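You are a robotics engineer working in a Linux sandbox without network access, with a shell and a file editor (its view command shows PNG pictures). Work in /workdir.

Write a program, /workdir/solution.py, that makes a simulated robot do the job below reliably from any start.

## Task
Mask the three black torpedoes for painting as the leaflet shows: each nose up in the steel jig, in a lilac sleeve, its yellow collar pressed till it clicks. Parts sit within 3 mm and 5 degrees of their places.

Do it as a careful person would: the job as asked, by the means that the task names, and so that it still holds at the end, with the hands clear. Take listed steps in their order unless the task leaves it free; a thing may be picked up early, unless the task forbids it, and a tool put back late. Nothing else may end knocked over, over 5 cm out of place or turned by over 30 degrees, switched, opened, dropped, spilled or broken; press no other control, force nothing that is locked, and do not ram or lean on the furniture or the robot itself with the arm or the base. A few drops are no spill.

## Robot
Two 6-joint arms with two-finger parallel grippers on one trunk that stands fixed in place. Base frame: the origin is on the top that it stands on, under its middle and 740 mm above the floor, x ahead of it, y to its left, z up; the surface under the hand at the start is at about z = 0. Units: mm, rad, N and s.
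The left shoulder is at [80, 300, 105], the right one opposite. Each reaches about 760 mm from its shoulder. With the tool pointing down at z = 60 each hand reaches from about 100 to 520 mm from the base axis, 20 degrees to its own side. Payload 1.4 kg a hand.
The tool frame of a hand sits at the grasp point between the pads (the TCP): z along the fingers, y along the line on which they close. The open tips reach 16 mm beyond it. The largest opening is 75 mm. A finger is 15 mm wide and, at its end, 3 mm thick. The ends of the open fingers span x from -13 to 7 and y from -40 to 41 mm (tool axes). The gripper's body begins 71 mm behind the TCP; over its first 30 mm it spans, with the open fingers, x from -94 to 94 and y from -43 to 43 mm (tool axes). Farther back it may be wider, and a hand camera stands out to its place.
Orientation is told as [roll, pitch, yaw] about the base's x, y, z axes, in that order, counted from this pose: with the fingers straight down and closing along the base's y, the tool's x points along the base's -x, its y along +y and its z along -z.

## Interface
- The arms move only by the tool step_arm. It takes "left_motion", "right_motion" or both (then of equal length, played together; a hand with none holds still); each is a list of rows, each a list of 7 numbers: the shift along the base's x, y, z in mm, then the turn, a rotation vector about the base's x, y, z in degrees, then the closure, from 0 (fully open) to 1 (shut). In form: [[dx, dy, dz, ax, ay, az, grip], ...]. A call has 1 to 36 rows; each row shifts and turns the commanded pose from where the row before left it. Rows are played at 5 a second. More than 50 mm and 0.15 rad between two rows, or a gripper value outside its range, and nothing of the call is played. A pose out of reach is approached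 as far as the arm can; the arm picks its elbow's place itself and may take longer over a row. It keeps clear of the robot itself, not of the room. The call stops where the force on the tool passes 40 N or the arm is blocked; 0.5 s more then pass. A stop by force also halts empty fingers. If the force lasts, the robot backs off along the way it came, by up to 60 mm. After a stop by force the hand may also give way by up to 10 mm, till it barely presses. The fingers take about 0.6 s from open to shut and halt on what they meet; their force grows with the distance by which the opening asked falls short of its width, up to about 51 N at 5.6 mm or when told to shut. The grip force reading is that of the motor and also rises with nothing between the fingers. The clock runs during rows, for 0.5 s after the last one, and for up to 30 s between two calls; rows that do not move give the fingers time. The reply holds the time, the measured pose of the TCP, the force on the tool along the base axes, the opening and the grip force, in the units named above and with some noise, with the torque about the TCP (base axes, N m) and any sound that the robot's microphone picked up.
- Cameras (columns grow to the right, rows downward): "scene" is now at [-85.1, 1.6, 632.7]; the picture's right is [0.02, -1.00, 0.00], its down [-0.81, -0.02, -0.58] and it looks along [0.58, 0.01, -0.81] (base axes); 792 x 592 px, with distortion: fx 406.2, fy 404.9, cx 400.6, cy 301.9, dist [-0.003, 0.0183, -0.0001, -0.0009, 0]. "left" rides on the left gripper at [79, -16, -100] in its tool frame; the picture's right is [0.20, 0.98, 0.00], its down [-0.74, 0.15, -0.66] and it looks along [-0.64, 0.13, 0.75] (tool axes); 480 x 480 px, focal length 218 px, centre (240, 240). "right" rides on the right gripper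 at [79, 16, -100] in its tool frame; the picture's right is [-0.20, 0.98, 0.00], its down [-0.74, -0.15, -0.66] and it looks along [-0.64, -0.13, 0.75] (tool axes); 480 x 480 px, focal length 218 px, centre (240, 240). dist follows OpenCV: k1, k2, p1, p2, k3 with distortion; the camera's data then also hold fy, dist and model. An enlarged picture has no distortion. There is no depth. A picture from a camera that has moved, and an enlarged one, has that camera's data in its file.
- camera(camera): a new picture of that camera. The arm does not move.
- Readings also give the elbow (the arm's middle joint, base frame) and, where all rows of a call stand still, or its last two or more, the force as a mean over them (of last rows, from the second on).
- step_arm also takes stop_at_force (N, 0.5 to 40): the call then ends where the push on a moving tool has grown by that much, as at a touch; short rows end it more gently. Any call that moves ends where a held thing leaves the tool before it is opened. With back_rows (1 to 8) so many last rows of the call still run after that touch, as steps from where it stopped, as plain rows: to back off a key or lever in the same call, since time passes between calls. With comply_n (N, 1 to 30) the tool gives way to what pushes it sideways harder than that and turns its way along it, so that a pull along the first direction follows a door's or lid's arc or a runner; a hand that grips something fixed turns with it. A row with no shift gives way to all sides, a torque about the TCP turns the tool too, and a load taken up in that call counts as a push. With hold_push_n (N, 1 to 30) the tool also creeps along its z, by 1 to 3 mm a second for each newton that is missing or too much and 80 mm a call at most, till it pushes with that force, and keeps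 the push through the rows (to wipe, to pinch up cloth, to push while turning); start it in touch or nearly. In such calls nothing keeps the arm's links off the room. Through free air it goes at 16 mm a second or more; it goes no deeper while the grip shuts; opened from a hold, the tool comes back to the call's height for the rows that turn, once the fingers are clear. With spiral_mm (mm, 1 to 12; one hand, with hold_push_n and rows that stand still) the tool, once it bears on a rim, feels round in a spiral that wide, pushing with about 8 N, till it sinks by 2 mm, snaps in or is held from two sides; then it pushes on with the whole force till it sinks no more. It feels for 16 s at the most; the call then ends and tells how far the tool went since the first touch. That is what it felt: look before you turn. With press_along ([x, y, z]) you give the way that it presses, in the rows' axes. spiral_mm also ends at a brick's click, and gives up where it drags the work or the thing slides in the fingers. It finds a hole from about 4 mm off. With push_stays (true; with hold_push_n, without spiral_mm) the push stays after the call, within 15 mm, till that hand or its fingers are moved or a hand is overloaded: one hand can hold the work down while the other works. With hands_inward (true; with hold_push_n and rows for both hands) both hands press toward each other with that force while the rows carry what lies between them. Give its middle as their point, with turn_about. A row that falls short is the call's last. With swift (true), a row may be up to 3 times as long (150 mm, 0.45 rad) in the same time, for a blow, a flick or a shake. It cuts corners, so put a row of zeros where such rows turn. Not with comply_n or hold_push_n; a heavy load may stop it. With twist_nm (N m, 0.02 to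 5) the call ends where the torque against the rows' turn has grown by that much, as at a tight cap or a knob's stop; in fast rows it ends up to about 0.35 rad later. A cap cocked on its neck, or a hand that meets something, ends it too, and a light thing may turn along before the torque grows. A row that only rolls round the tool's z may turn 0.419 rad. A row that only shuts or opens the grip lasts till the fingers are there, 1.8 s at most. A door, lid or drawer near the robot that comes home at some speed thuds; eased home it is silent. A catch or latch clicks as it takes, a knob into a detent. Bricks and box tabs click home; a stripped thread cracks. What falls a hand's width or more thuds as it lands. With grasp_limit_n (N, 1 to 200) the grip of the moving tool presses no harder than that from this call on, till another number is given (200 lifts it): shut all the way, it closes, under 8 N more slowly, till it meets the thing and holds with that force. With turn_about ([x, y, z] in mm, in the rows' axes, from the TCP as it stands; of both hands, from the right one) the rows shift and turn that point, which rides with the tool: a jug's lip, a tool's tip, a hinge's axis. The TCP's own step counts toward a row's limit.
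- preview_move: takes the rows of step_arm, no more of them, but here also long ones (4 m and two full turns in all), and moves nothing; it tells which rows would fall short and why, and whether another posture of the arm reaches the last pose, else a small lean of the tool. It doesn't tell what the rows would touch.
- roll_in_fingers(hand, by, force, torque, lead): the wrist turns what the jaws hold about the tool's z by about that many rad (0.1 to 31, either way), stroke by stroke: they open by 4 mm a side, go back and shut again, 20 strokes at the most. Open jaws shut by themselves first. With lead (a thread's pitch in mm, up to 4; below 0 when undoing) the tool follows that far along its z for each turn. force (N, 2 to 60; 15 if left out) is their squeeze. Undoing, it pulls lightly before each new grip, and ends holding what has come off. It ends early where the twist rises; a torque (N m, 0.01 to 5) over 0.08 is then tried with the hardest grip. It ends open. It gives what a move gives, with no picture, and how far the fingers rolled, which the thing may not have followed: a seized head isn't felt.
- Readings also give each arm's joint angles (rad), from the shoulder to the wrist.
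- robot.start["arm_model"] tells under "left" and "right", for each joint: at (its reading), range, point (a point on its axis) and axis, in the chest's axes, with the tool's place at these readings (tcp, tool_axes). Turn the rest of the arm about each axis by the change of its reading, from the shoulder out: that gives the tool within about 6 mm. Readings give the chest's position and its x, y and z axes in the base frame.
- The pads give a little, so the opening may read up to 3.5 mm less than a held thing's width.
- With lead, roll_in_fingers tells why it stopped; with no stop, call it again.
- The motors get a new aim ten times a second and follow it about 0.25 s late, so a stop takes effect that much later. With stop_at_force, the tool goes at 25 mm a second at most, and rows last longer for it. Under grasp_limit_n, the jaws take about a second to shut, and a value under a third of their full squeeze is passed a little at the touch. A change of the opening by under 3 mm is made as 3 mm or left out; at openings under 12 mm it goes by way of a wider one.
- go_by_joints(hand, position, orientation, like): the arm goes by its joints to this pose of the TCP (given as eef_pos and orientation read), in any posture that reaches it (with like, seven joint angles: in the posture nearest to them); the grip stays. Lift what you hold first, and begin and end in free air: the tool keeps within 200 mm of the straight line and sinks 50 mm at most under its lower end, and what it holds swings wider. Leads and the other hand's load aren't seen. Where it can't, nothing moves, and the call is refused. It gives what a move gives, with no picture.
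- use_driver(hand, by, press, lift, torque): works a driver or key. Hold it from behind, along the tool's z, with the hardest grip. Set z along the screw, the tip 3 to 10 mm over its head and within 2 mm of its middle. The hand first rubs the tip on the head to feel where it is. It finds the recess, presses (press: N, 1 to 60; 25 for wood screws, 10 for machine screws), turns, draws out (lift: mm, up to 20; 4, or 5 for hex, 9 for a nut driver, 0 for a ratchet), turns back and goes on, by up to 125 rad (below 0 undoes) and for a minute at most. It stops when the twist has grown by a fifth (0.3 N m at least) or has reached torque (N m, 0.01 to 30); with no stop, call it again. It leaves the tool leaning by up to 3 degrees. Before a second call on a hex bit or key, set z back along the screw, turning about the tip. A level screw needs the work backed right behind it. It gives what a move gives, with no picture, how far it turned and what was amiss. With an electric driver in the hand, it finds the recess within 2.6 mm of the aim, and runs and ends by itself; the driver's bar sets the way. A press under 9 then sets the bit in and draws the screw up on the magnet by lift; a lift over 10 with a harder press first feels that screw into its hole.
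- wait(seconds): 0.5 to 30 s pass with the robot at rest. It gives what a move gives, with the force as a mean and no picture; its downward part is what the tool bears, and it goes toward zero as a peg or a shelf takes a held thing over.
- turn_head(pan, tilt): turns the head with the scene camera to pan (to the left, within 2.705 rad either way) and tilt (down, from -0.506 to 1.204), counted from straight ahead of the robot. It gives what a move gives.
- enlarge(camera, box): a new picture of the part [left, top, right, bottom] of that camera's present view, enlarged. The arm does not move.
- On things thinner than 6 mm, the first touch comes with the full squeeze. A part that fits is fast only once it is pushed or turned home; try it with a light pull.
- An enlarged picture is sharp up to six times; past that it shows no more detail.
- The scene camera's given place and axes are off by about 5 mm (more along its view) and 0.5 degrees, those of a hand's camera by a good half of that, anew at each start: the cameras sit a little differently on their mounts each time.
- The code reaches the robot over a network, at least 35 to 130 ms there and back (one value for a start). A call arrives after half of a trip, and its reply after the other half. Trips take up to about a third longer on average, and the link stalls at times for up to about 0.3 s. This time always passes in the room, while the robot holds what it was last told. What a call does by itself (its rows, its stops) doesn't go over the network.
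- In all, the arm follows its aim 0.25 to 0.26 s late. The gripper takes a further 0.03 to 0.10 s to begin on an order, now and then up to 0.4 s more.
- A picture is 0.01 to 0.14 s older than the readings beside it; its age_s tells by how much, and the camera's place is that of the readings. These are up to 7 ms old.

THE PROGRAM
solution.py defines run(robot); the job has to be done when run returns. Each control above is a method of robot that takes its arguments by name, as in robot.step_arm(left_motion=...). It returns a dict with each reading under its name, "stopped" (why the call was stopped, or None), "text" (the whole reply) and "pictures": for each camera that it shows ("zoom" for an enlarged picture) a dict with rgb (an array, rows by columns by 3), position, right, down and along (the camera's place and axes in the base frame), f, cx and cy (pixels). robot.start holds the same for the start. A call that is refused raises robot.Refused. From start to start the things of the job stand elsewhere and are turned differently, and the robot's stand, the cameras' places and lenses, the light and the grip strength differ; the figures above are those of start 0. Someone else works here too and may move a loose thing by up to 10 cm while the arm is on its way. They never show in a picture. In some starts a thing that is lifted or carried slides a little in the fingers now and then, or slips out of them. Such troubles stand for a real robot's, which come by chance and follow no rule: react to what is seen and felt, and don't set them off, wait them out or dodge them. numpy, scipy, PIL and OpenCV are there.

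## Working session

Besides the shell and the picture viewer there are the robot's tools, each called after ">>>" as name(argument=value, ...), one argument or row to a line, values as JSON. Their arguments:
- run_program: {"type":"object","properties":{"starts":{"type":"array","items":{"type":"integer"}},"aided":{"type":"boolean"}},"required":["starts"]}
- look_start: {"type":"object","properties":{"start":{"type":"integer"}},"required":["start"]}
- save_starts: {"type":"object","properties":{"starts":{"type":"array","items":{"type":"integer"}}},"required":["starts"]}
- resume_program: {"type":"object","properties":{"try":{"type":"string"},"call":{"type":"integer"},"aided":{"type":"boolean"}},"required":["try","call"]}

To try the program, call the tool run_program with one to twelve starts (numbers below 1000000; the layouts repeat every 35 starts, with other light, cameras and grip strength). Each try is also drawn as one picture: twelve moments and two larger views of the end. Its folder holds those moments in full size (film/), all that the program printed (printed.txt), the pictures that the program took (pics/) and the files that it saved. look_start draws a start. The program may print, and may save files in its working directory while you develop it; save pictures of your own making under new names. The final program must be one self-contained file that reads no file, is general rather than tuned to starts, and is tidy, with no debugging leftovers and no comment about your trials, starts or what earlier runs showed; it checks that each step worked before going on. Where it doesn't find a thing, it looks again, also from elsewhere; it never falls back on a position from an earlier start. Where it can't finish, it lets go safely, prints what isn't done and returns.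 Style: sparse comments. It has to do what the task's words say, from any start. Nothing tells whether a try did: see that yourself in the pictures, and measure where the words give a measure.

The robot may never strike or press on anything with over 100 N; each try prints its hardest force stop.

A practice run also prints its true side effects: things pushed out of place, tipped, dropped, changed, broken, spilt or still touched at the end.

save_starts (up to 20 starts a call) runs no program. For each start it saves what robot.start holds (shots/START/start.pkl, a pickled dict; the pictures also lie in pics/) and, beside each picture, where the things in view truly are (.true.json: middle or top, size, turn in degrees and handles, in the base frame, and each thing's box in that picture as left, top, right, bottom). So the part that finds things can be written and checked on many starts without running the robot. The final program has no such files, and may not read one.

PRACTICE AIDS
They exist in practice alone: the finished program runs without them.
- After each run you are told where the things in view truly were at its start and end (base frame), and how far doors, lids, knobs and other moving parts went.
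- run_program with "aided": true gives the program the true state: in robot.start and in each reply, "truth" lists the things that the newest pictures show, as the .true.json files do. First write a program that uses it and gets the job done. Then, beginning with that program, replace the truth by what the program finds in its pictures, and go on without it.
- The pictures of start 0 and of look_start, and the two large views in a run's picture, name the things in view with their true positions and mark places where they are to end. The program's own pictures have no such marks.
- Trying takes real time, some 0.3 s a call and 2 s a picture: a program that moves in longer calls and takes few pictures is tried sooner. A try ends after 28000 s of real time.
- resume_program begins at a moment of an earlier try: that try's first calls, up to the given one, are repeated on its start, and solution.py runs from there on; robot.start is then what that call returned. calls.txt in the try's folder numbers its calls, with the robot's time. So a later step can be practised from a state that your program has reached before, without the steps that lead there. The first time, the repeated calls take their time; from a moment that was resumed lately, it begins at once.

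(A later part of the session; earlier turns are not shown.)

View /tmp/m.png

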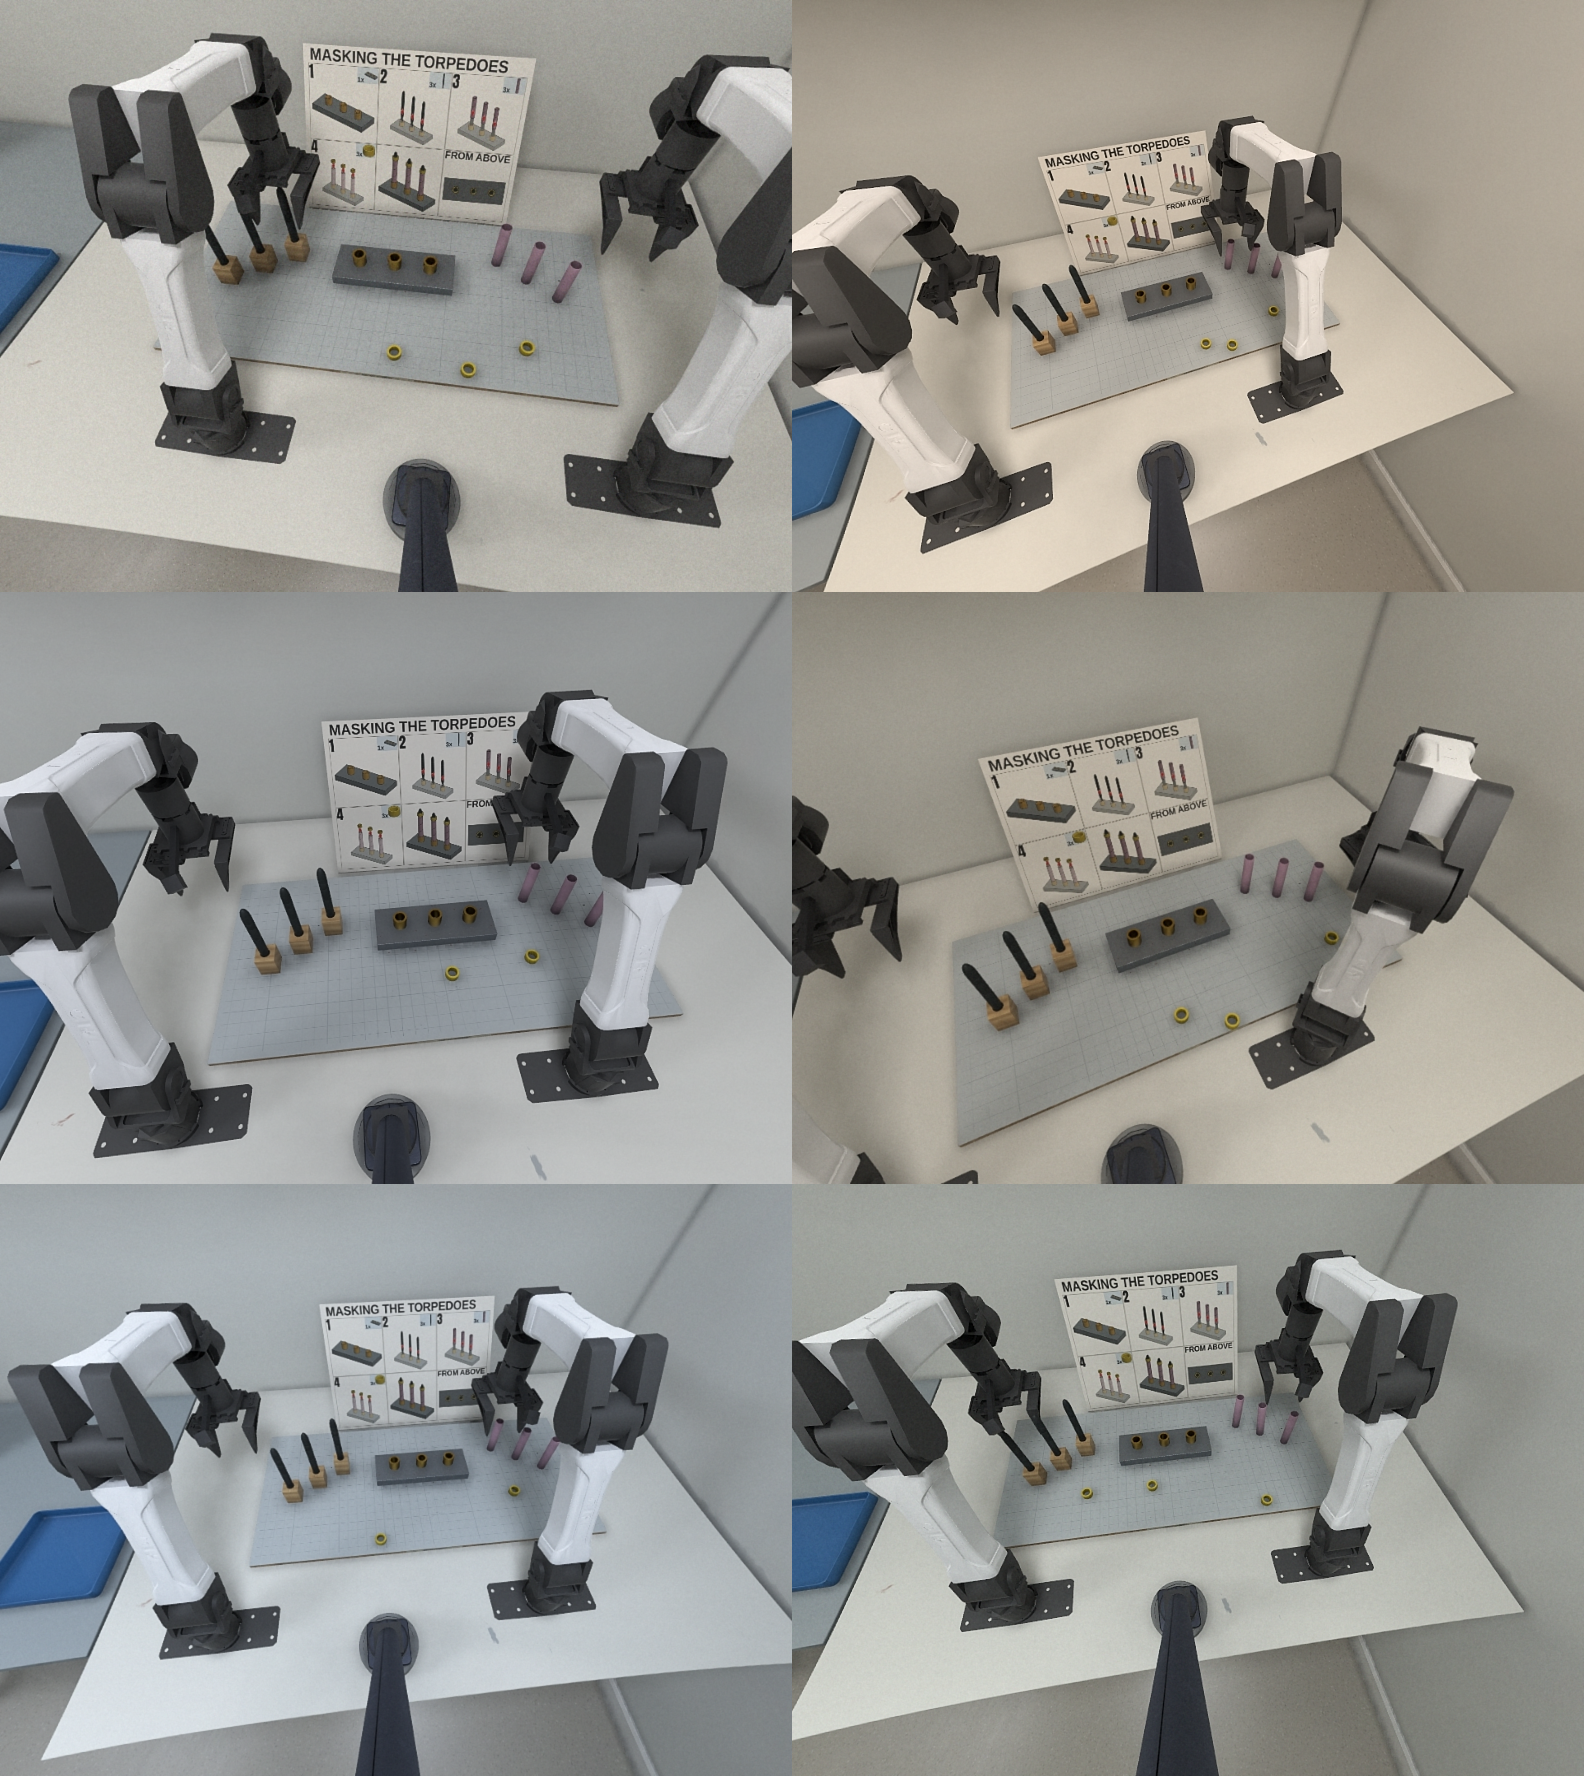

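```bash
cd /workdir && cat > solution.py <<'EOF'
import numpy as np
def run(robot):
    p=robot.start['pictures']['scene']
    def proj(P):
        d=np.array(P,float)-p['position']
        z=d@p['along']
        return p['cx']+p['f']*(d@p['right'])/z, p['cy']+p['f']*(d@p['down'])/z
    for t in robot.start['truth']:
        print(t)
    def box(P,r):
        u,v=proj(P)
        return [int(u-r),int(v-r),int(u+r),int(v+r)]
    for b in ([300,65,535,240],[305,160,380,230],[378,160,450,232],[378,88,450,165],[445,88,525,165],box([387,-10,40],66),box([387,-10,50],20),box([401,-251,60],55),box([437,-200,60],28),box([371,236,94],65),box([407,180,94],45),box([201,46,16],15)):
        r=robot.enlarge(camera='scene',box=b)
        z=r['pictures']['zoom']
        print(b,{k:(v if k!='rgb' else v.shape) for k,v in z.items()}, list(r['pictures']))
    print(r['text'])
    print(list(r))
    r=robot.enlarge(camera='left',box=[160,30,340,210])
    r=robot.enlarge(camera='right',box=[160,60,340,240])
    z=r['pictures']['zoom']
    print({k:(v if k!='rgb' else v.shape) for k,v in z.items()}, list(r['pictures']))
    r=robot.step_arm(left_motion=[[0,0,20,0,0,0,0]]*6,right_motion=[[0,0,20,0,0,0,0]]*6)
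    print(r['text'],list(r),list(r['pictures']))
    print(r['truth'])
    print(dir(robot))
EOF
```

```text
(no output)
```

>>> run_program(
  starts=[0],
  aided=true,
)

```text
start 0: the program ran to its end; ended at 3 s after 15 calls; force stops 0; side effects: none; picture: runs/003_start0/film.png
truly, at the start (base frame, mm): primed torpedo middle [407.0, 180.0, 94.0], turned -90.0 degrees; lilac masking sleeve middle [437.0, -200.0, 59.0], turned -90.0 degrees; primed torpedo middle [371.0, 236.0, 94.0], turned -105.0 degrees; lilac masking sleeve middle [401.0, -251.0, 60.0], turned -91.0 degrees; primed torpedo middle [337.0, 290.0, 94.0], turned -90.0 degrees; lilac masking sleeve middle [367.0, -310.0, 59.0], turned -90.0 degrees; yellow masking collar middle [201.0, 46.0, 16.0], turned -126.0 degrees; yellow masking collar middle [269.0, 174.0, 16.0], turned -140.0 degrees; yellow masking collar middle [251.0, 113.0, 16.0], turned 25.0 degrees; spray jig middle [387.0, -10.0, 33.0], turned -90.0 degrees; masking board middle [357.0, -10.0, 28.0], turned -90.0 degrees; leaflet middle [642.0, -10.0, 133.0], turned -90.0 degrees
truly, at the end (base frame, mm): primed torpedo middle [407.0, 180.0, 94.0], turned -90.0 degrees; lilac masking sleeve middle [437.0, -200.0, 59.0], turned -90.0 degrees; primed torpedo middle [371.0, 236.0, 94.0], turned -105.0 degrees; lilac masking sleeve middle [402.0, -256.0, 59.0], turned -92.0 degrees; primed torpedo middle [337.0, 290.0, 94.0], turned -90.0 degrees; lilac masking sleeve middle [367.0, -310.0, 59.0], turned -90.0 degrees; yellow masking collar middle [201.0, 46.0, 16.0], turned -126.0 degrees; yellow masking collar middle [269.0, 174.0, 16.0], turned -140.0 degrees; yellow masking collar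 middle [251.0, 113.0, 16.0], turned 25.0 degrees; spray jig middle [387.0, -10.0, 33.0], turned -90.0 degrees; masking board middle [357.0, -10.0, 28.0], turned -90.0 degrees; leaflet middle [642.0, -10.0, 133.0], turned -90.0 degrees
e', 'right_joint angles', 'right_elbow', 'right hand out of reach, approached as far as the arm can', "left joints allow a turn about the tool's z of", "right joints allow a turn about the tool's z of", 'chest position', 'chest axes', 'head pan, tilt', 'truth', 'pictures'] []
[{'name': 'primed torpedo', 'centre': [407.0, 180.0, 94.0], 'size': [15.0, 15.0, 168.0], 'yaw': -90.0, 'tilt': 0, 'foot_top_z': [10.0, 178.0]}, {'name': 'lilac masking sleeve', 'centre': [437.0, -200.0, 59.0], 'size': [19.0, 18.0, 98.0], 'yaw': -90.0, 'tilt': 0, 'foot_top_z': [10.0, 108.0]}, {'name': 'primed torpedo', 'centre': [371.0, 236.0, 94.0], 'size': [15.0, 15.0, 168.0], 'yaw': -105.0, 'tilt': 0, 'foot_top_z': [10.0, 178.0]}, {'name': 'lilac masking sleeve', 'centre': [402.0, -256.0, 59.0], 'size': [19.0, 18.0, 98.0], 'yaw': -92.0, 'tilt': 0, 'foot_top_z': [10.0, 108.0]}, {'name': 'primed torpedo', 'centre': [337.0, 290.0, 94.0], 'size': [15.0, 15.0, 168.0], 'yaw': -90.0, 'tilt': 0, 'foot_top_z': [10.0, 178.0]}, {'name': 'lilac masking sleeve', 'centre': [367.0, -310.0, 59.0], 'size': [19.0, 18.0, 98.0], 'yaw': -90.0, 'tilt': 0, 'foot_top_z': [10.0, 108.0]}, {'name': 'yellow masking collar', 'centre': [201.0, 46.0, 16.0], 'size': [24.0, 22.0, 12.0], 'yaw': -126.0, 'tilt': 0, 'foot_top_z': [10.0, 22.0]}, {'name': 'yellow masking collar', 'centre': [269.0, 174.0, 16.0], 'size': [24.0, 22.0, 12.0], 'yaw': -140.0, 'tilt': 0, 'foot_top_z': [10.0, 22.0]}, {'name': 'yellow masking collar', 'centre': [251.0, 113.0, 16.0], 'size': [24.0, 22.0, 12.0], 'yaw': 25.0, 'tilt':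 0, 'foot_top_z': [10.0, 22.0]}, {'name': 'spray jig', 'centre': [387.0, -10.0, 33.0], 'size': [220.0, 80.0, 46.0], 'yaw': -90.0, 'tilt': 0, 'foot_top_z': [10.0, 56.0]}, {'name': 'masking board', 'centre': [357.0, -10.0, 28.0], 'size': [760.0, 360.0, 55.0], 'yaw': -90.0, 'tilt': 0, 'foot_top_z': [0.0, 55.0]}, {'name': 'leaflet', 'centre': [642.0, -10.0, 133.0], 'size': [420.0, 193.0, 265.0], 'yaw': -90.0, 'tilt': 0, 'foot_top_z': [0.0, 265.0]}]
['Refused', '__class__', '__copy__', '__deepcopy__', '__delattr__', '__dict__', '__dir__', '__doc__', '__eq__', '__firstlineno__', '__format__', '__ge__', '__getattr__', '__getattribute__', '__getstate__', '__gt__', '__hash__', '__init__', '__init_subclass__', '__le__', '__lt__', '__module__', '__ne__', '__new__', '__reduce__', '__reduce_ex__', '__repr__', '__setattr__', '__sizeof__', '__static_attributes__', '__str__', '__subclasshook__', '__weakref__', '_answer', '_n', 'start']
```

```bash
cd /workdir && ls runs/003_start0 runs/003_start0/* && cut -c1-700 runs/003_start0/printed.txt | sed -n 13,200p; cat runs/003_start0/calls.txt
```

```text
runs/003_start0/calls.txt
runs/003_start0/film.png
runs/003_start0/printed.txt
runs/003_start0/solution.py

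runs/003_start0:
calls.txt
film
film.png
pics
printed.txt
solution.py

runs/003_start0/film:
00_0s.png
01_0s.png
02_0s.png
03_0s.png
04_0s.png
05_0s.png
06_3s.png
07_3s.png
08_3s.png
09_3s.png
10_3s.png
11_3s.png

runs/003_start0/pics:
000_left.json
000_left.png
000_right.json
000_right.png
000_scene.json
000_scene.png
001_zoom.json
001_zoom.png
002_zoom.json
002_zoom.png
003_zoom.json
003_zoom.png
004_zoom.json
004_zoom.png
005_zoom.json
005_zoom.png
006_zoom.json
006_zoom.png
007_zoom.json
007_zoom.png
008_zoom.json
008_zoom.png
009_zoom.json
009_zoom.png
010_zoom.json
010_zoom.png
011_zoom.json
011_zoom.png
012_zoom.json
012_zoom.png
013_zoom.json
013_zoom.png
014_zoom.json
014_zoom.png
[300, 65, 535, 240] {'position': array([-85.1,   1.6, 632.7]), 'right': array([ 0.0224, -0.9997,  0.    ]), 'down': array([-0.8116, -0.0182, -0.584 ]), 'along': array([ 0.5838,  0.0131, -0.8118]), 'f': 1361.4, 'cx': 338.9, 'cy': 795.4, 'age_s': 0.028, 'rgb': (588, 792, 3)} ['zoom']
[305, 160, 380, 230] {'position': array([-85.1,   1.6, 632.7]), 'right': array([ 0.0224, -0.9997,  0.    ]), 'down': array([-0.8116, -0.0182, -0.584 ]), 'along': array([ 0.5838,  0.0131, -0.8118]), 'f': 3396.3, 'cx': 881.2, 'cy': 1190.3, 'age_s': 0.038, 'rgb': (588, 792, 3)} ['zoom']
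[378, 160, 450, 232] {'position': array([-85.1,   1.6, 632.7]), 'right': array([ 0.0224, -0.9997,  0.    ]), 'down': array([-0.8116, -0.0182, -0.584 ]), 'along': array([ 0.5838,  0.0131, -0.8118]), 'f': 3303.4, 'cx': 286.7, 'cy': 1157.7, 'age_s': 0.047, 'rgb': (588, 792, 3)} ['zoom']
[378, 88, 450, 165] {'position': array([-85.1,   1.6, 632.7]), 'right': array([ 0.0224, -0.9997,  0.    ]), 'down': array([-0.8116, -0.0182, -0.584 ]), 'along': array([ 0.5838,  0.0131, -0.8118]), 'f': 3095.2, 'cx': 293.2, 'cy': 1634.0, 'age_s': 0.053, 'rgb': (588, 792, 3)} ['zoom']
[445, 88, 525, 165] {'position': array([-85.1,   1.6, 632.7]), 'right': array([ 0.0224, -0.9997,  0.    ]), 'down': array([-0.8116, -0.0182, -0.5839]), 'along': array([ 0.5838,  0.0131, -0.8118]), 'f': 3095.2, 'cx': -247.9, 'cy': 1634.0, 'age_s': 0.053, 'rgb': (588, 792, 3)} ['zoom']
[346, 216, 478, 348] {'position': array([-85.1,   1.6, 632.7]), 'right': array([ 0.0224, -0.9997,  0.    ]), 'down': array([-0.8116, -0.0182, -0.5839]), 'along': array([ 0.5838,  0.0131, -0.8118]), 'f': 1801.7, 'cx': 345.1, 'cy': 382.2, 'age_s': 0.039, 'rgb': (588, 792, 3)} ['zoom']
[392, 258, 432, 298] {'position': array([-85.1,   1.6, 632.7]), 'right': array([ 0.0224, -0.9997,  0.    ]), 'down': array([-0.8116, -0.0182, -0.5839]), 'along': array([ 0.5838,  0.0131, -0.8118]), 'f': 5936.6, 'cx': 229.1, 'cy': 644.1, 'age_s': 0.039, 'rgb': (588, 792, 3)} ['zoom']
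[489, 216, 599, 326] {'position': array([-85.1,   1.6, 632.7]), 'right': array([ 0.0224, -0.9997,  0.    ]), 'down': array([-0.8116, -0.0182, -0.5839]), 'along': array([ 0.5838,  0.0131, -0.8118]), 'f': 2162.0, 'cx': -368.0, 'cy': 458.6, 'age_s': 0.048, 'rgb': (588, 792, 3)} ['zoom']
[485, 228, 541, 284] {'position': array([-85.1,   1.6, 632.7]), 'right': array([ 0.0224, -0.9997,  0.    ]), 'down': array([-0.8116, -0.0182, -0.5839]), 'along': array([ 0.5838,  0.0131, -0.8118]), 'f': 4248.0, 'cx': -780.6, 'cy': 775.4, 'age_s': 0.034, 'rgb': (588, 792, 3)} ['zoom']
[206, 202, 336, 332] {'position': array([-85.1,   1.6, 632.7]), 'right': array([ 0.0224, -0.9997,  0.    ]), 'down': array([-0.8116, -0.0182, -0.5839]), 'along': array([ 0.5838,  0.0131, -0.8118]), 'f': 1831.3, 'cx': 979.2, 'cy': 451.5, 'age_s': 0.03, 'rgb': (588, 792, 3)} ['zoom']
[262, 207, 352, 297] {'position': array([-85.1,   1.6, 632.7]), 'right': array([ 0.0224, -0.9997,  0.    ]), 'down': array([-0.8116, -0.0182, -0.5839]), 'along': array([ 0.5838,  0.0131, -0.8118]), 'f': 2645.8, 'cx': 1005.0, 'cy': 619.7, 'age_s': 0.05, 'rgb': (588, 792, 3)} ['zoom']
[362, 364, 392, 394] {'position': array([-85.1,   1.6, 632.7]), 'right': array([ 0.0224, -0.9997,  0.    ]), 'down': array([-0.8116, -0.0182, -0.5839]), 'along': array([ 0.5838,  0.0131, -0.8118]), 'f': 6298.1, 'cx': 761.2, 'cy': -905.8, 'age_s': 0.056, 'rgb': (588, 792, 3)} ['zoom']
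15.50 times; it has an f, cx and cy of its own
['stopped', 'text', '15.50 times; it has an f, cx and cy of its own', 'truth', 'pictures']
{'position': array([ 326.9, -279.8,  221. ]), 'right': array([0.2117, 0.9772, 0.0151]), 'down': array([ 0.7201, -0.1664,  0.6736]), 'along': array([ 0.6608, -0.1318, -0.7389]), 'f': 581.3, 'cx': 213.3, 'cy': 480.0, 'age_s': 0.021, 'rgb': (480, 480, 3)} ['zoom']
time_s: 2.6
left_eef_pos: [399.2, 298.8, 150.7]
left_orientation: [0.012, -0.014, 0.005]
left_ft_force: [-2.6, 0.2, -2.4]
left_ft_torque: [-0.01, -0.02, 0.02]
left_finger_gap: 74.9
left_grip_force: 0.0
left_joint angles: [0.009, 0.44, 0.0, 1.182, 1.508, 1.583, 0.012]
left_elbow: [192.1, 298.9, 344.1]
right_eef_pos: [408.6, -295.1, 157.6]
right_orientation: [0.011, -0.049, -0.009]
right_ft_force: [-5.0, -0.1, -2.2]
right_ft_torque: [-0.01, -0.08, 0.01]
right_finger_gap: 74.9
right_grip_force: 0.2
right_joint angles: [0.007, 0.452, 0.0, 1.129, 1.511, 1.562, 0.016]
right_elbow: [195.0, -299.0, 342.1]
right hand out of reach, approached as far as the arm can: row 2 (row 2: joint 4 at its end (1 is at the shoulder); short by 6.0 mm and 0.0 rad)
left joints allow a turn about the tool's z of: [0.0, 0.0]
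right joints allow a turn about the tool's z of: [2.094, -2.094]
chest position: [0.1, -0.0, 105.0]
chest axes: [[1.0, 0.0, 0.0], [0.0, 1.0, 0.0], [0.0, 0.0, 1.0]]
head pan, tilt: [0.023, 0.948] ['stopped', 'text', 'time_s', 'left_eef_pos', 'left_orientation', 'left_ft_force', 'left_ft_torque', 'left_finger_gap', 'left_grip_force', 'left_joint angles', 'left_elbow', 'right_eef_pos', 'right_orientation', 'right_ft_force', 'right_ft_torque', 'right_finger_gap', 'right_grip_force', 'right_joint angles', 'right_elbow', 'right hand out of reach, approached as far as the arm can', "left joints allow a turn about the tool's z of", "right joints allow a turn about the tool's z of", 'chest position', 'chest axes', 'head pan, tilt', 'truth', 'pictures'] []
[{'name': 'primed torpedo', 'centre': [407.0, 180.0, 94.0], 'size': [15.0, 15.0, 168.0], 'yaw': -90.0, 'tilt': 0, 'foot_top_z': [10.0, 178.0]}, {'name': 'lilac masking sleeve', 'centre': [437.0, -200.0, 59.0], 'size': [19.0, 18.0, 98.0], 'yaw': -90.0, 'tilt': 0, 'foot_top_z': [10.0, 108.0]}, {'name': 'primed torpedo', 'centre': [371.0, 236.0, 94.0], 'size': [15.0, 15.0, 168.0], 'yaw': -105.0, 'tilt': 0, 'foot_top_z': [10.0, 178.0]}, {'name': 'lilac masking sleeve', 'centre': [402.0, -256.0, 59.0], 'size': [19.0, 18.0, 98.0], 'yaw': -92.0, 'tilt': 0, 'foot_top_z': [10.0, 108.0]}, {'name': 'primed torpedo', 'centre': [337.0, 290.0, 94.0], 'size': [15.0, 15.0, 168.0], 'yaw': -90.0, 'tilt': 0, '
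['Refused', '__class__', '__copy__', '__deepcopy__', '__delattr__', '__dict__', '__dir__', '__doc__', '__eq__', '__firstlineno__', '__format__', '__ge__', '__getattr__', '__getattribute__', '__getstate__', '__gt__', '__hash__', '__init__', '__init_subclass__', '__le__', '__lt__', '__module__', '__ne__', '__new__', '__reduce__', '__reduce_ex__', '__repr__', '__setattr__', '__sizeof__', '__static_attributes__', '__str__', '__subclasshook__', '__weakref__', '_answer', '_n', 'start']
1 0.1 s enlarge
2 0.2 s enlarge
3 0.3 s enlarge
4 0.4 s enlarge
5 0.5 s enlarge
6 0.7 s enlarge
7 0.8 s enlarge
8 0.9 s enlarge
9 1.0 s enlarge
10 1.1 s enlarge
11 1.2 s enlarge
12 1.4 s enlarge
13 1.5 s enlarge
14 1.6 s enlarge
15 2.6 s step_arm
```

```bash
cd /workdir && cat > mont.py <<'EOF'
import cv2,numpy as np,sys
def mont(files,cols,out='/tmp/m.png',h=None):
    ims=[cv2.imread(f) if isinstance(f,str) else f for f in files]
    if h: ims=[cv2.resize(i,(int(i.shape[1]*h/i.shape[0]),h),interpolation=cv2.INTER_AREA if h<i.shape[0] else cv2.INTER_CUBIC) for i in ims]
    H=max(i.shape[0] for i in ims);W=max(i.shape[1] for i in ims)
    rows=(len(ims)+cols-1)//cols
    M=np.zeros((rows*H,cols*W,3),np.uint8)
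    for k,i in enumerate(ims):
        i=i.copy()
        if isinstance(files[k],str): cv2.putText(i,files[k].split('/')[-1][:-4],(3,14),0,0.5,(0,255,255),1)
        M[k//cols*H:k//cols*H+i.shape[0],k%cols*W:k%cols*W+i.shape[1]]=i
    cv2.imwrite(out,M)
if __name__=='__main__':
    mont(sys.argv[3:],int(sys.argv[1]),h=int(sys.argv[2]) or None)
EOF
P=runs/003_start0/pics; python3 mont.py 2 0 $P/00{1,2,3,4,5,6}_zoom.png; cp /tmp/m.png /tmp/m1.png; python3 mont.py 2 0 $P/0{07,08,09,10,11,12}_zoom.png
```

```text
(no output)
```

View /tmp/m1.png

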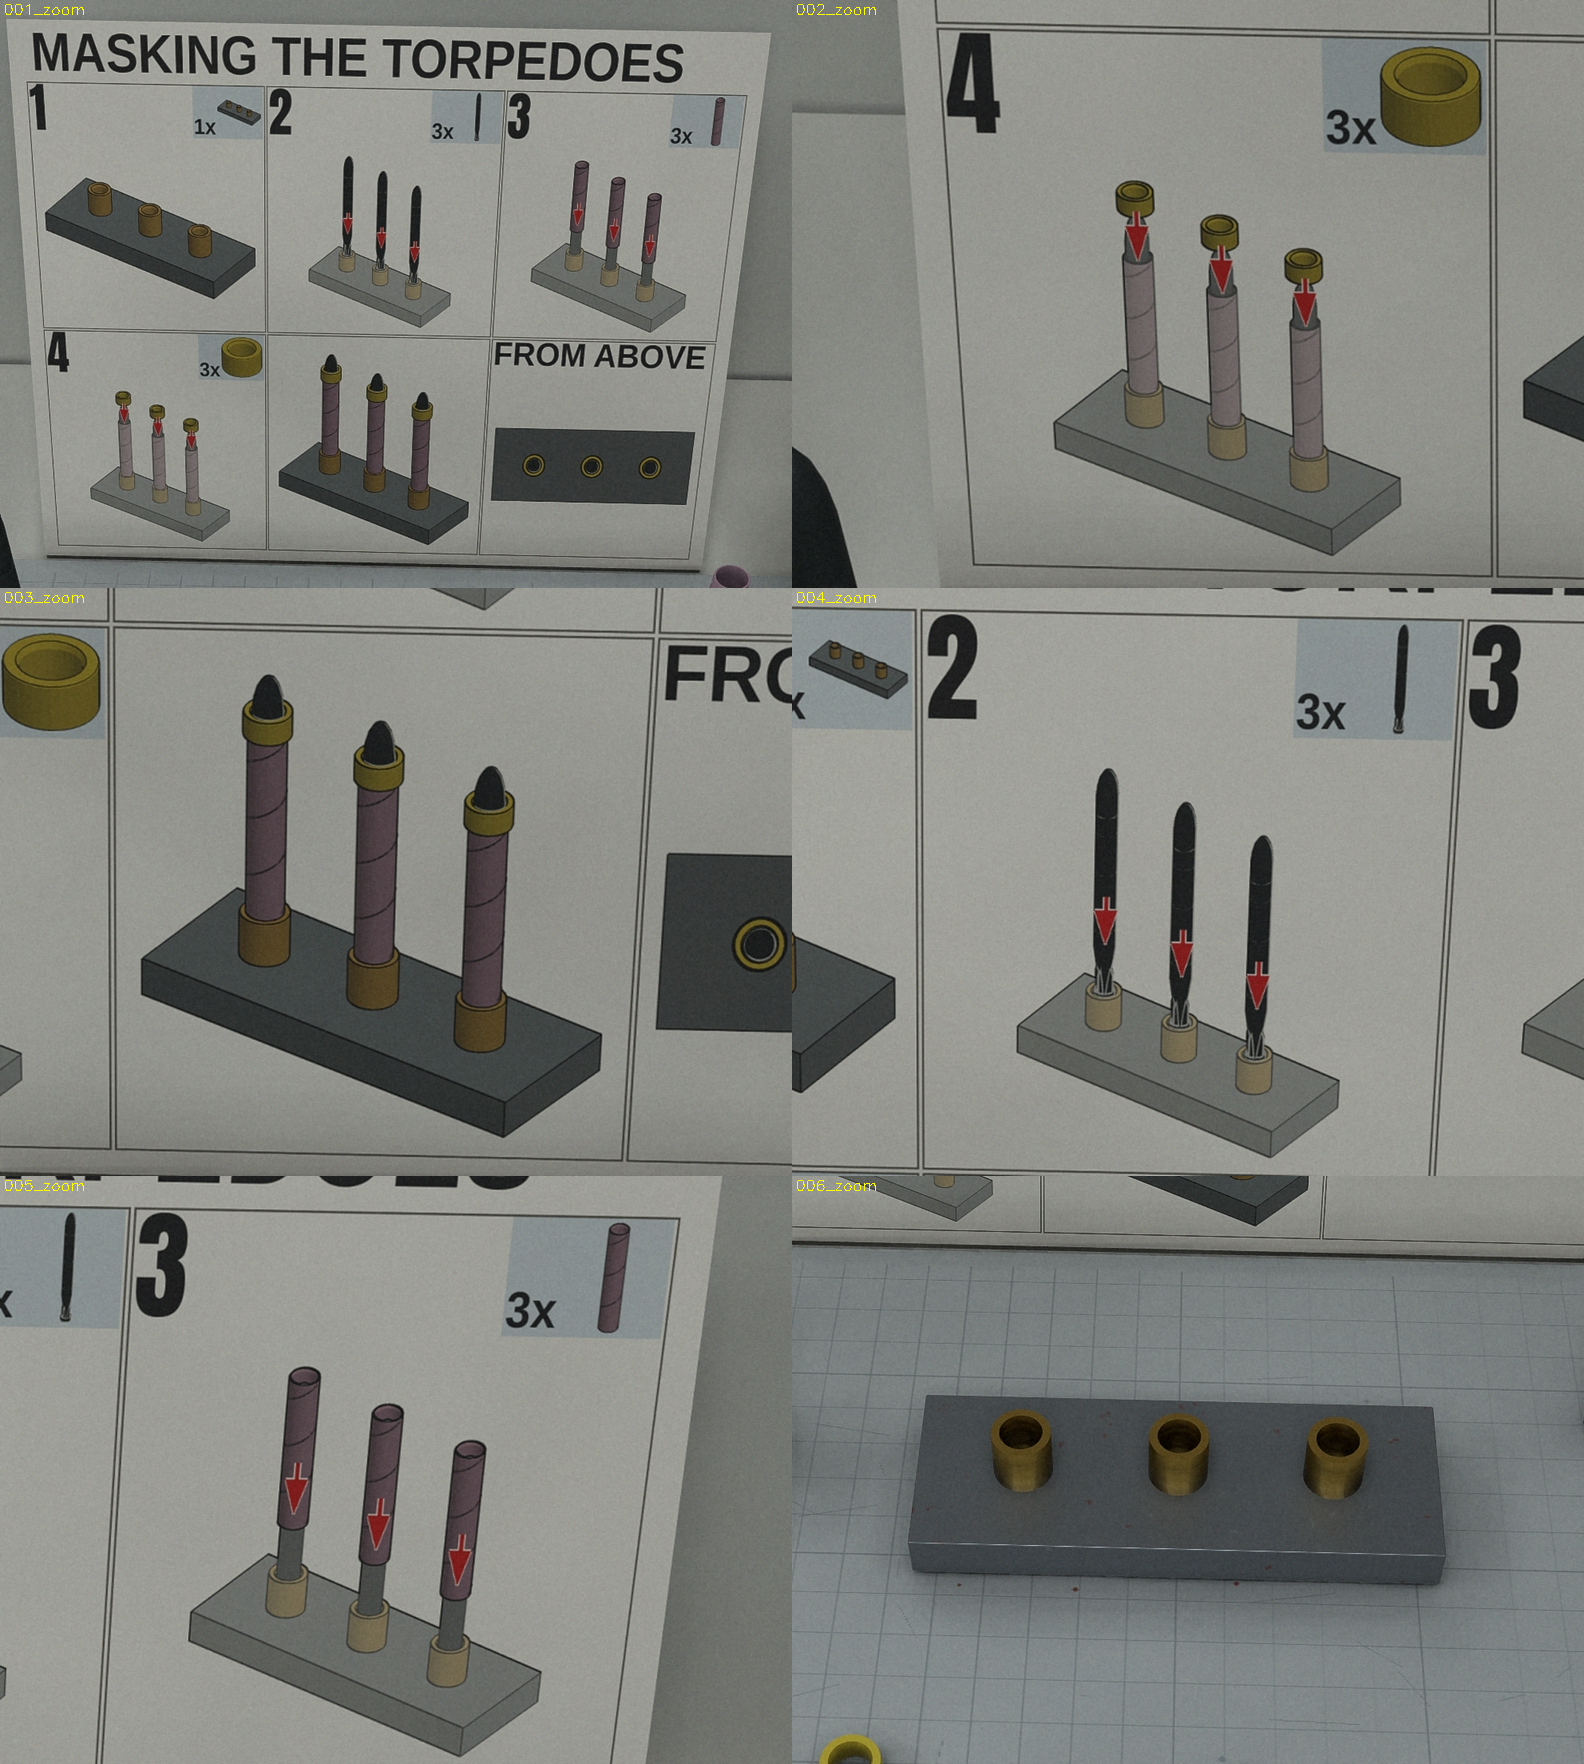

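View /tmp/m.png

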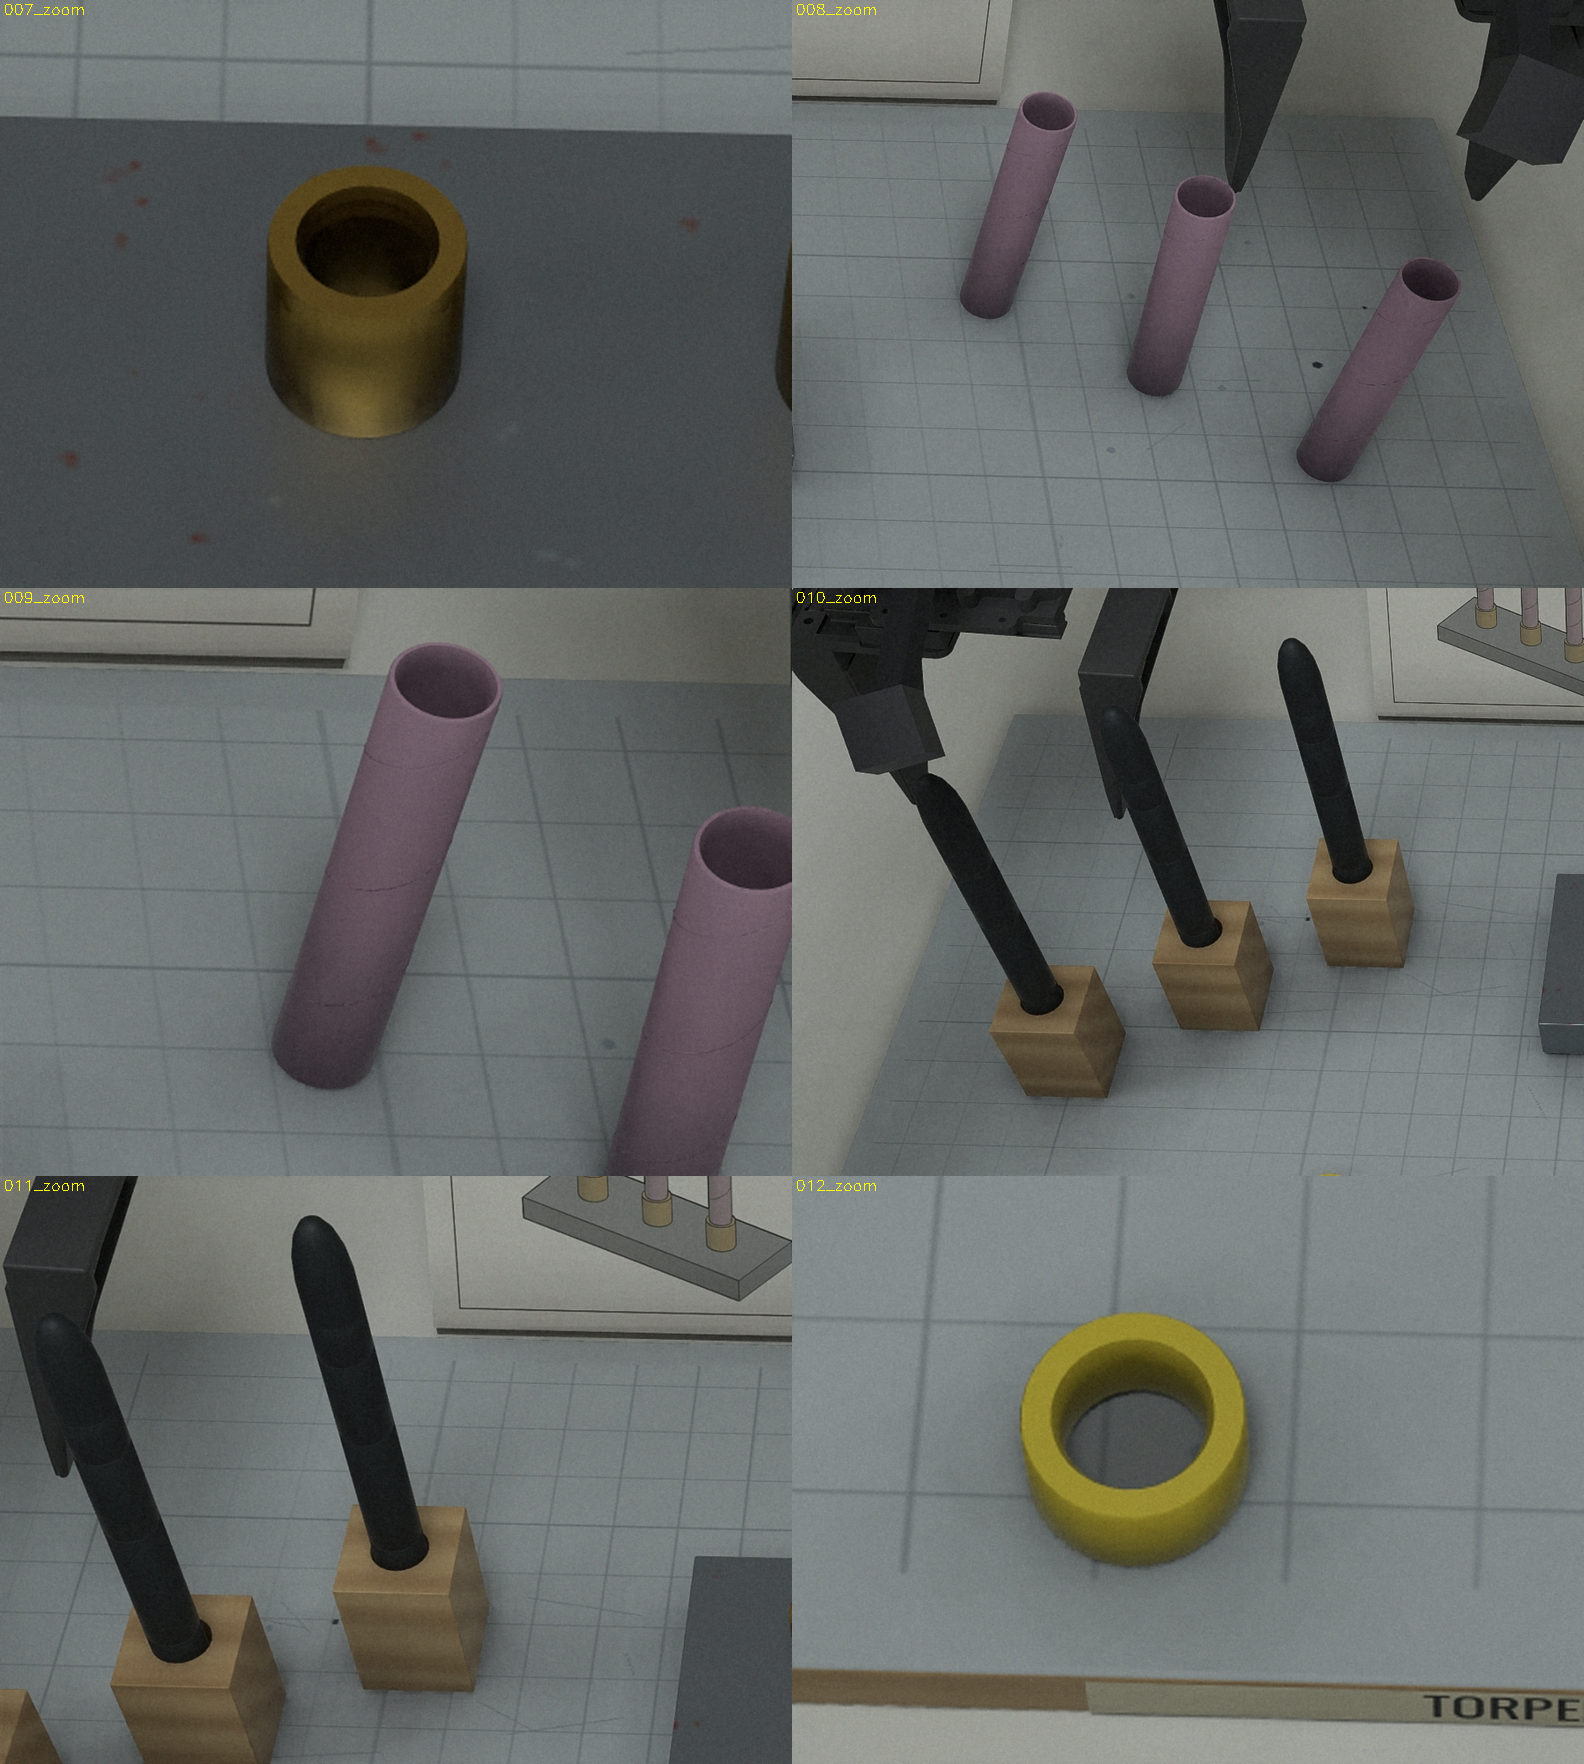

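```bash
cd /workdir
cat > kin.py <<'EOF'
import numpy as np
from scipy.spatial.transform import Rotation as Rot
def rot(v):
    a=np.linalg.norm(v)
    if a<1e-12: return np.eye(3)
    x,y,z=np.asarray(v)/a
    K=np.array([[0,-z,y],[z,0,-x],[-y,x,0]])
    return np.eye(3)+np.sin(a)*K+(1-np.cos(a))*K@K
def log(R): return Rot.from_matrix(R).as_rotvec()
DOWN=np.diag([-1.,1,-1])
J=[0,1,3,4,5,6]
def tool(az,tilt): return rot([0,0,az])@rot([0,-tilt,0])@DOWN
def rpy(o): return Rot.from_euler('xyz',o).as_matrix()@DOWN
class Kin:
    def __init__(s,start,side):
        m=start['arm_model'][side]; c=np.array([0,0,105.])
        s.q0=np.array(m['at'])[J]; s.lim=np.array(m['range'])[J]
        s.pt=np.array(m['point'])[J]+c; s.ax=np.array(m['axis'])[J]; s.ax/=np.linalg.norm(s.ax,axis=1)[:,None]
        s.p0=np.array(m['tcp'])+c; s.R0=Rot.from_matrix(np.array(m['tool_axes']).T).as_matrix()
    def fk(s,q):
        R=np.eye(3);t=np.zeros(3);P=[];A=[]
        for i in range(6):
            P.append(R@s.pt[i]+t);A.append(R@s.ax[i])
            r=rot(s.ax[i]*(q[i]-s.q0[i]))
            t=t+R@(s.pt[i]-r@s.pt[i]);R=R@r
        return R@s.p0+t,R@s.R0,np.array(P),np.array(A)
    def ik(s,p,R,q=None):
        q=s.q0.copy() if q is None else q.copy()
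        for it in range(60):
            pp,RR,P,A=s.fk(q)
            e=np.r_[p-pp,200*log(R@RR.T)]
            if np.linalg.norm(e)<0.02: break
            Jm=np.vstack([np.cross(A,pp-P).T,200*A.T])
            d=np.linalg.solve(Jm.T@Jm+25*np.eye(6),Jm.T@e)
            q=q+d*min(1,0.4/np.abs(d).max())
        return q,np.linalg.norm(e)
    def margin(s,q): return np.minimum(q-s.lim[:,0],s.lim[:,1]-q)
EOF
python3 -c "
from kin import *
import pickle
np.set_printoptions(precision=3,suppress=True,linewidth=160)
s=pickle.load(open('shots/0/start.pkl','rb'))
for side in ('left','right'):
  k=Kin(s,side)
  print(np.abs(k.R0-rpy(s[side+'_orientation'])).max())
  for i in (1,8,10,19):
    t=pickle.load(open(f'shots/{i}/start.pkl','rb'))
    k2=Kin(t,side)
    p,R,P,A=k.fk(k2.q0)
    print(p-k2.p0,log(R@k2.R0.T),p-t[side+'_eef_pos'],np.abs(P-k2.pt).max())
k=Kin(s,'left')
p,R,P,A=k.fk(np.array([0,0,np.pi/2,0,np.pi/2,0]));print(p,R,P,A)
for tilt in (0,10,20,30,35,45,60,90):
    out=[]
    for r in (100,150,200,250,300,350,400,450,500,550,600,650,700):
        zs=[]
        q=None
        for z in range(20,420,10):
            q,e=k.ik(np.array([60+r,300,z]),tool(0,np.radians(tilt)))
            if e<0.5 and k.margin(q).min()>0.02: zs.append(z)
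        out.append('%d:%s'%(r,'%d-%d'%(min(zs),max(zs)) if zs else '-'))
    print(tilt,' '.join(out))
"

```

```text
0.000906705455078045
[-0.027 -0.049  0.064] [ 0. -0. -0.] [ 0.073 -0.049  0.164] 0.10192323257052749
[-0.113 -0.06  -0.027] [-0.  0. -0.] [-0.213 -0.06   0.073] 0.1163575574817628
[-0.047 -0.039  0.036] [ 0. -0.  0.] [ 0.053 -0.039  0.036] 0.0899999729486467
[-0.03   0.012 -0.003] [ 0.  0. -0.] [-0.03  -0.188 -0.003] 0.10107480043052419
0.0004987188344481447
[-0.008 -0.003 -0.076] [-0. -0.  0.] [-0.108  0.197 -0.076] 0.07967218846243895
[-0.048 -0.027 -0.048] [-0. -0. -0.] [ 0.052  0.073 -0.048] 0.07949264112312449
[-0.03  -0.033 -0.075] [ 0.  0. -0.] [-0.03  -0.133 -0.175] 0.07202934658413085
[-0.022  0.009 -0.028] [-0. -0. -0.] [-0.022 -0.091 -0.128] 0.10415634415358
[565.25  299.938 385.039] [[ 0.  0.  1.]
 [ 0.  1. -0.]
 [-1.  0.  0.]] [[ 60.    300.     64.1  ]
 [ 80.001 299.985 105.   ]
 [ 80.001 299.928 369.077]
 [324.928 299.958 429.036]
 [398.865 300.016 468.623]
 [434.235 300.005 429.043]] [[ 0.  0. -1.]
 [ 0.  1.  0.]
 [ 0.  1.  0.]
 [ 0.  1.  0.]
 [-0. -0.  1.]
 [-1.  0. -0.]]
0 100:20-140 150:20-160 200:20-170 250:20-170 300:20-160 350:20-140 400:20-100 450:20-40 500:- 550:- 600:- 650:- 700:-
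10 100:20-160 150:20-190 200:20-200 250:20-210 300:20-200 350:20-190 400:20-160 450:20-120 500:20-40 550:- 600:- 650:- 700:-
20 100:20-180 150:20-220 200:20-240 250:20-250 300:20-250 350:20-240 400:20-220 450:20-190 500:20-130 550:20-30 600:- 650:- 700:-
30 100:20-210 150:20-260 200:20-280 250:20-290 300:20-300 350:20-290 400:20-280 450:20-250 500:20-200 550:20-130 600:- 650:- 700:-
35 100:20-230 150:20-280 200:20-300 250:20-320 300:20-320 350:20-320 400:20-300 450:20-270 500:20-230 550:20-170 600:20-70 650:- 700:-
45 100:70-280 150:20-320 200:20-350 250:20-370 300:20-370 350:20-370 400:20-350 450:20-330 500:20-290 550:20-240 600:20-170 650:20-60 700:-
60 100:160-360 150:110-400 200:40-410 250:30-410 300:20-410 350:20-410 400:20-410 450:20-400 500:20-370 550:20-330 600:20-280 650:20-210 700:20-90
90 100:310-410 150:280-410 200:230-410 250:160-410 300:150-410 350:90-410 400:80-410 450:60-410 500:30-410 550:20-410 600:20-410 650:20-400 700:20-330
```

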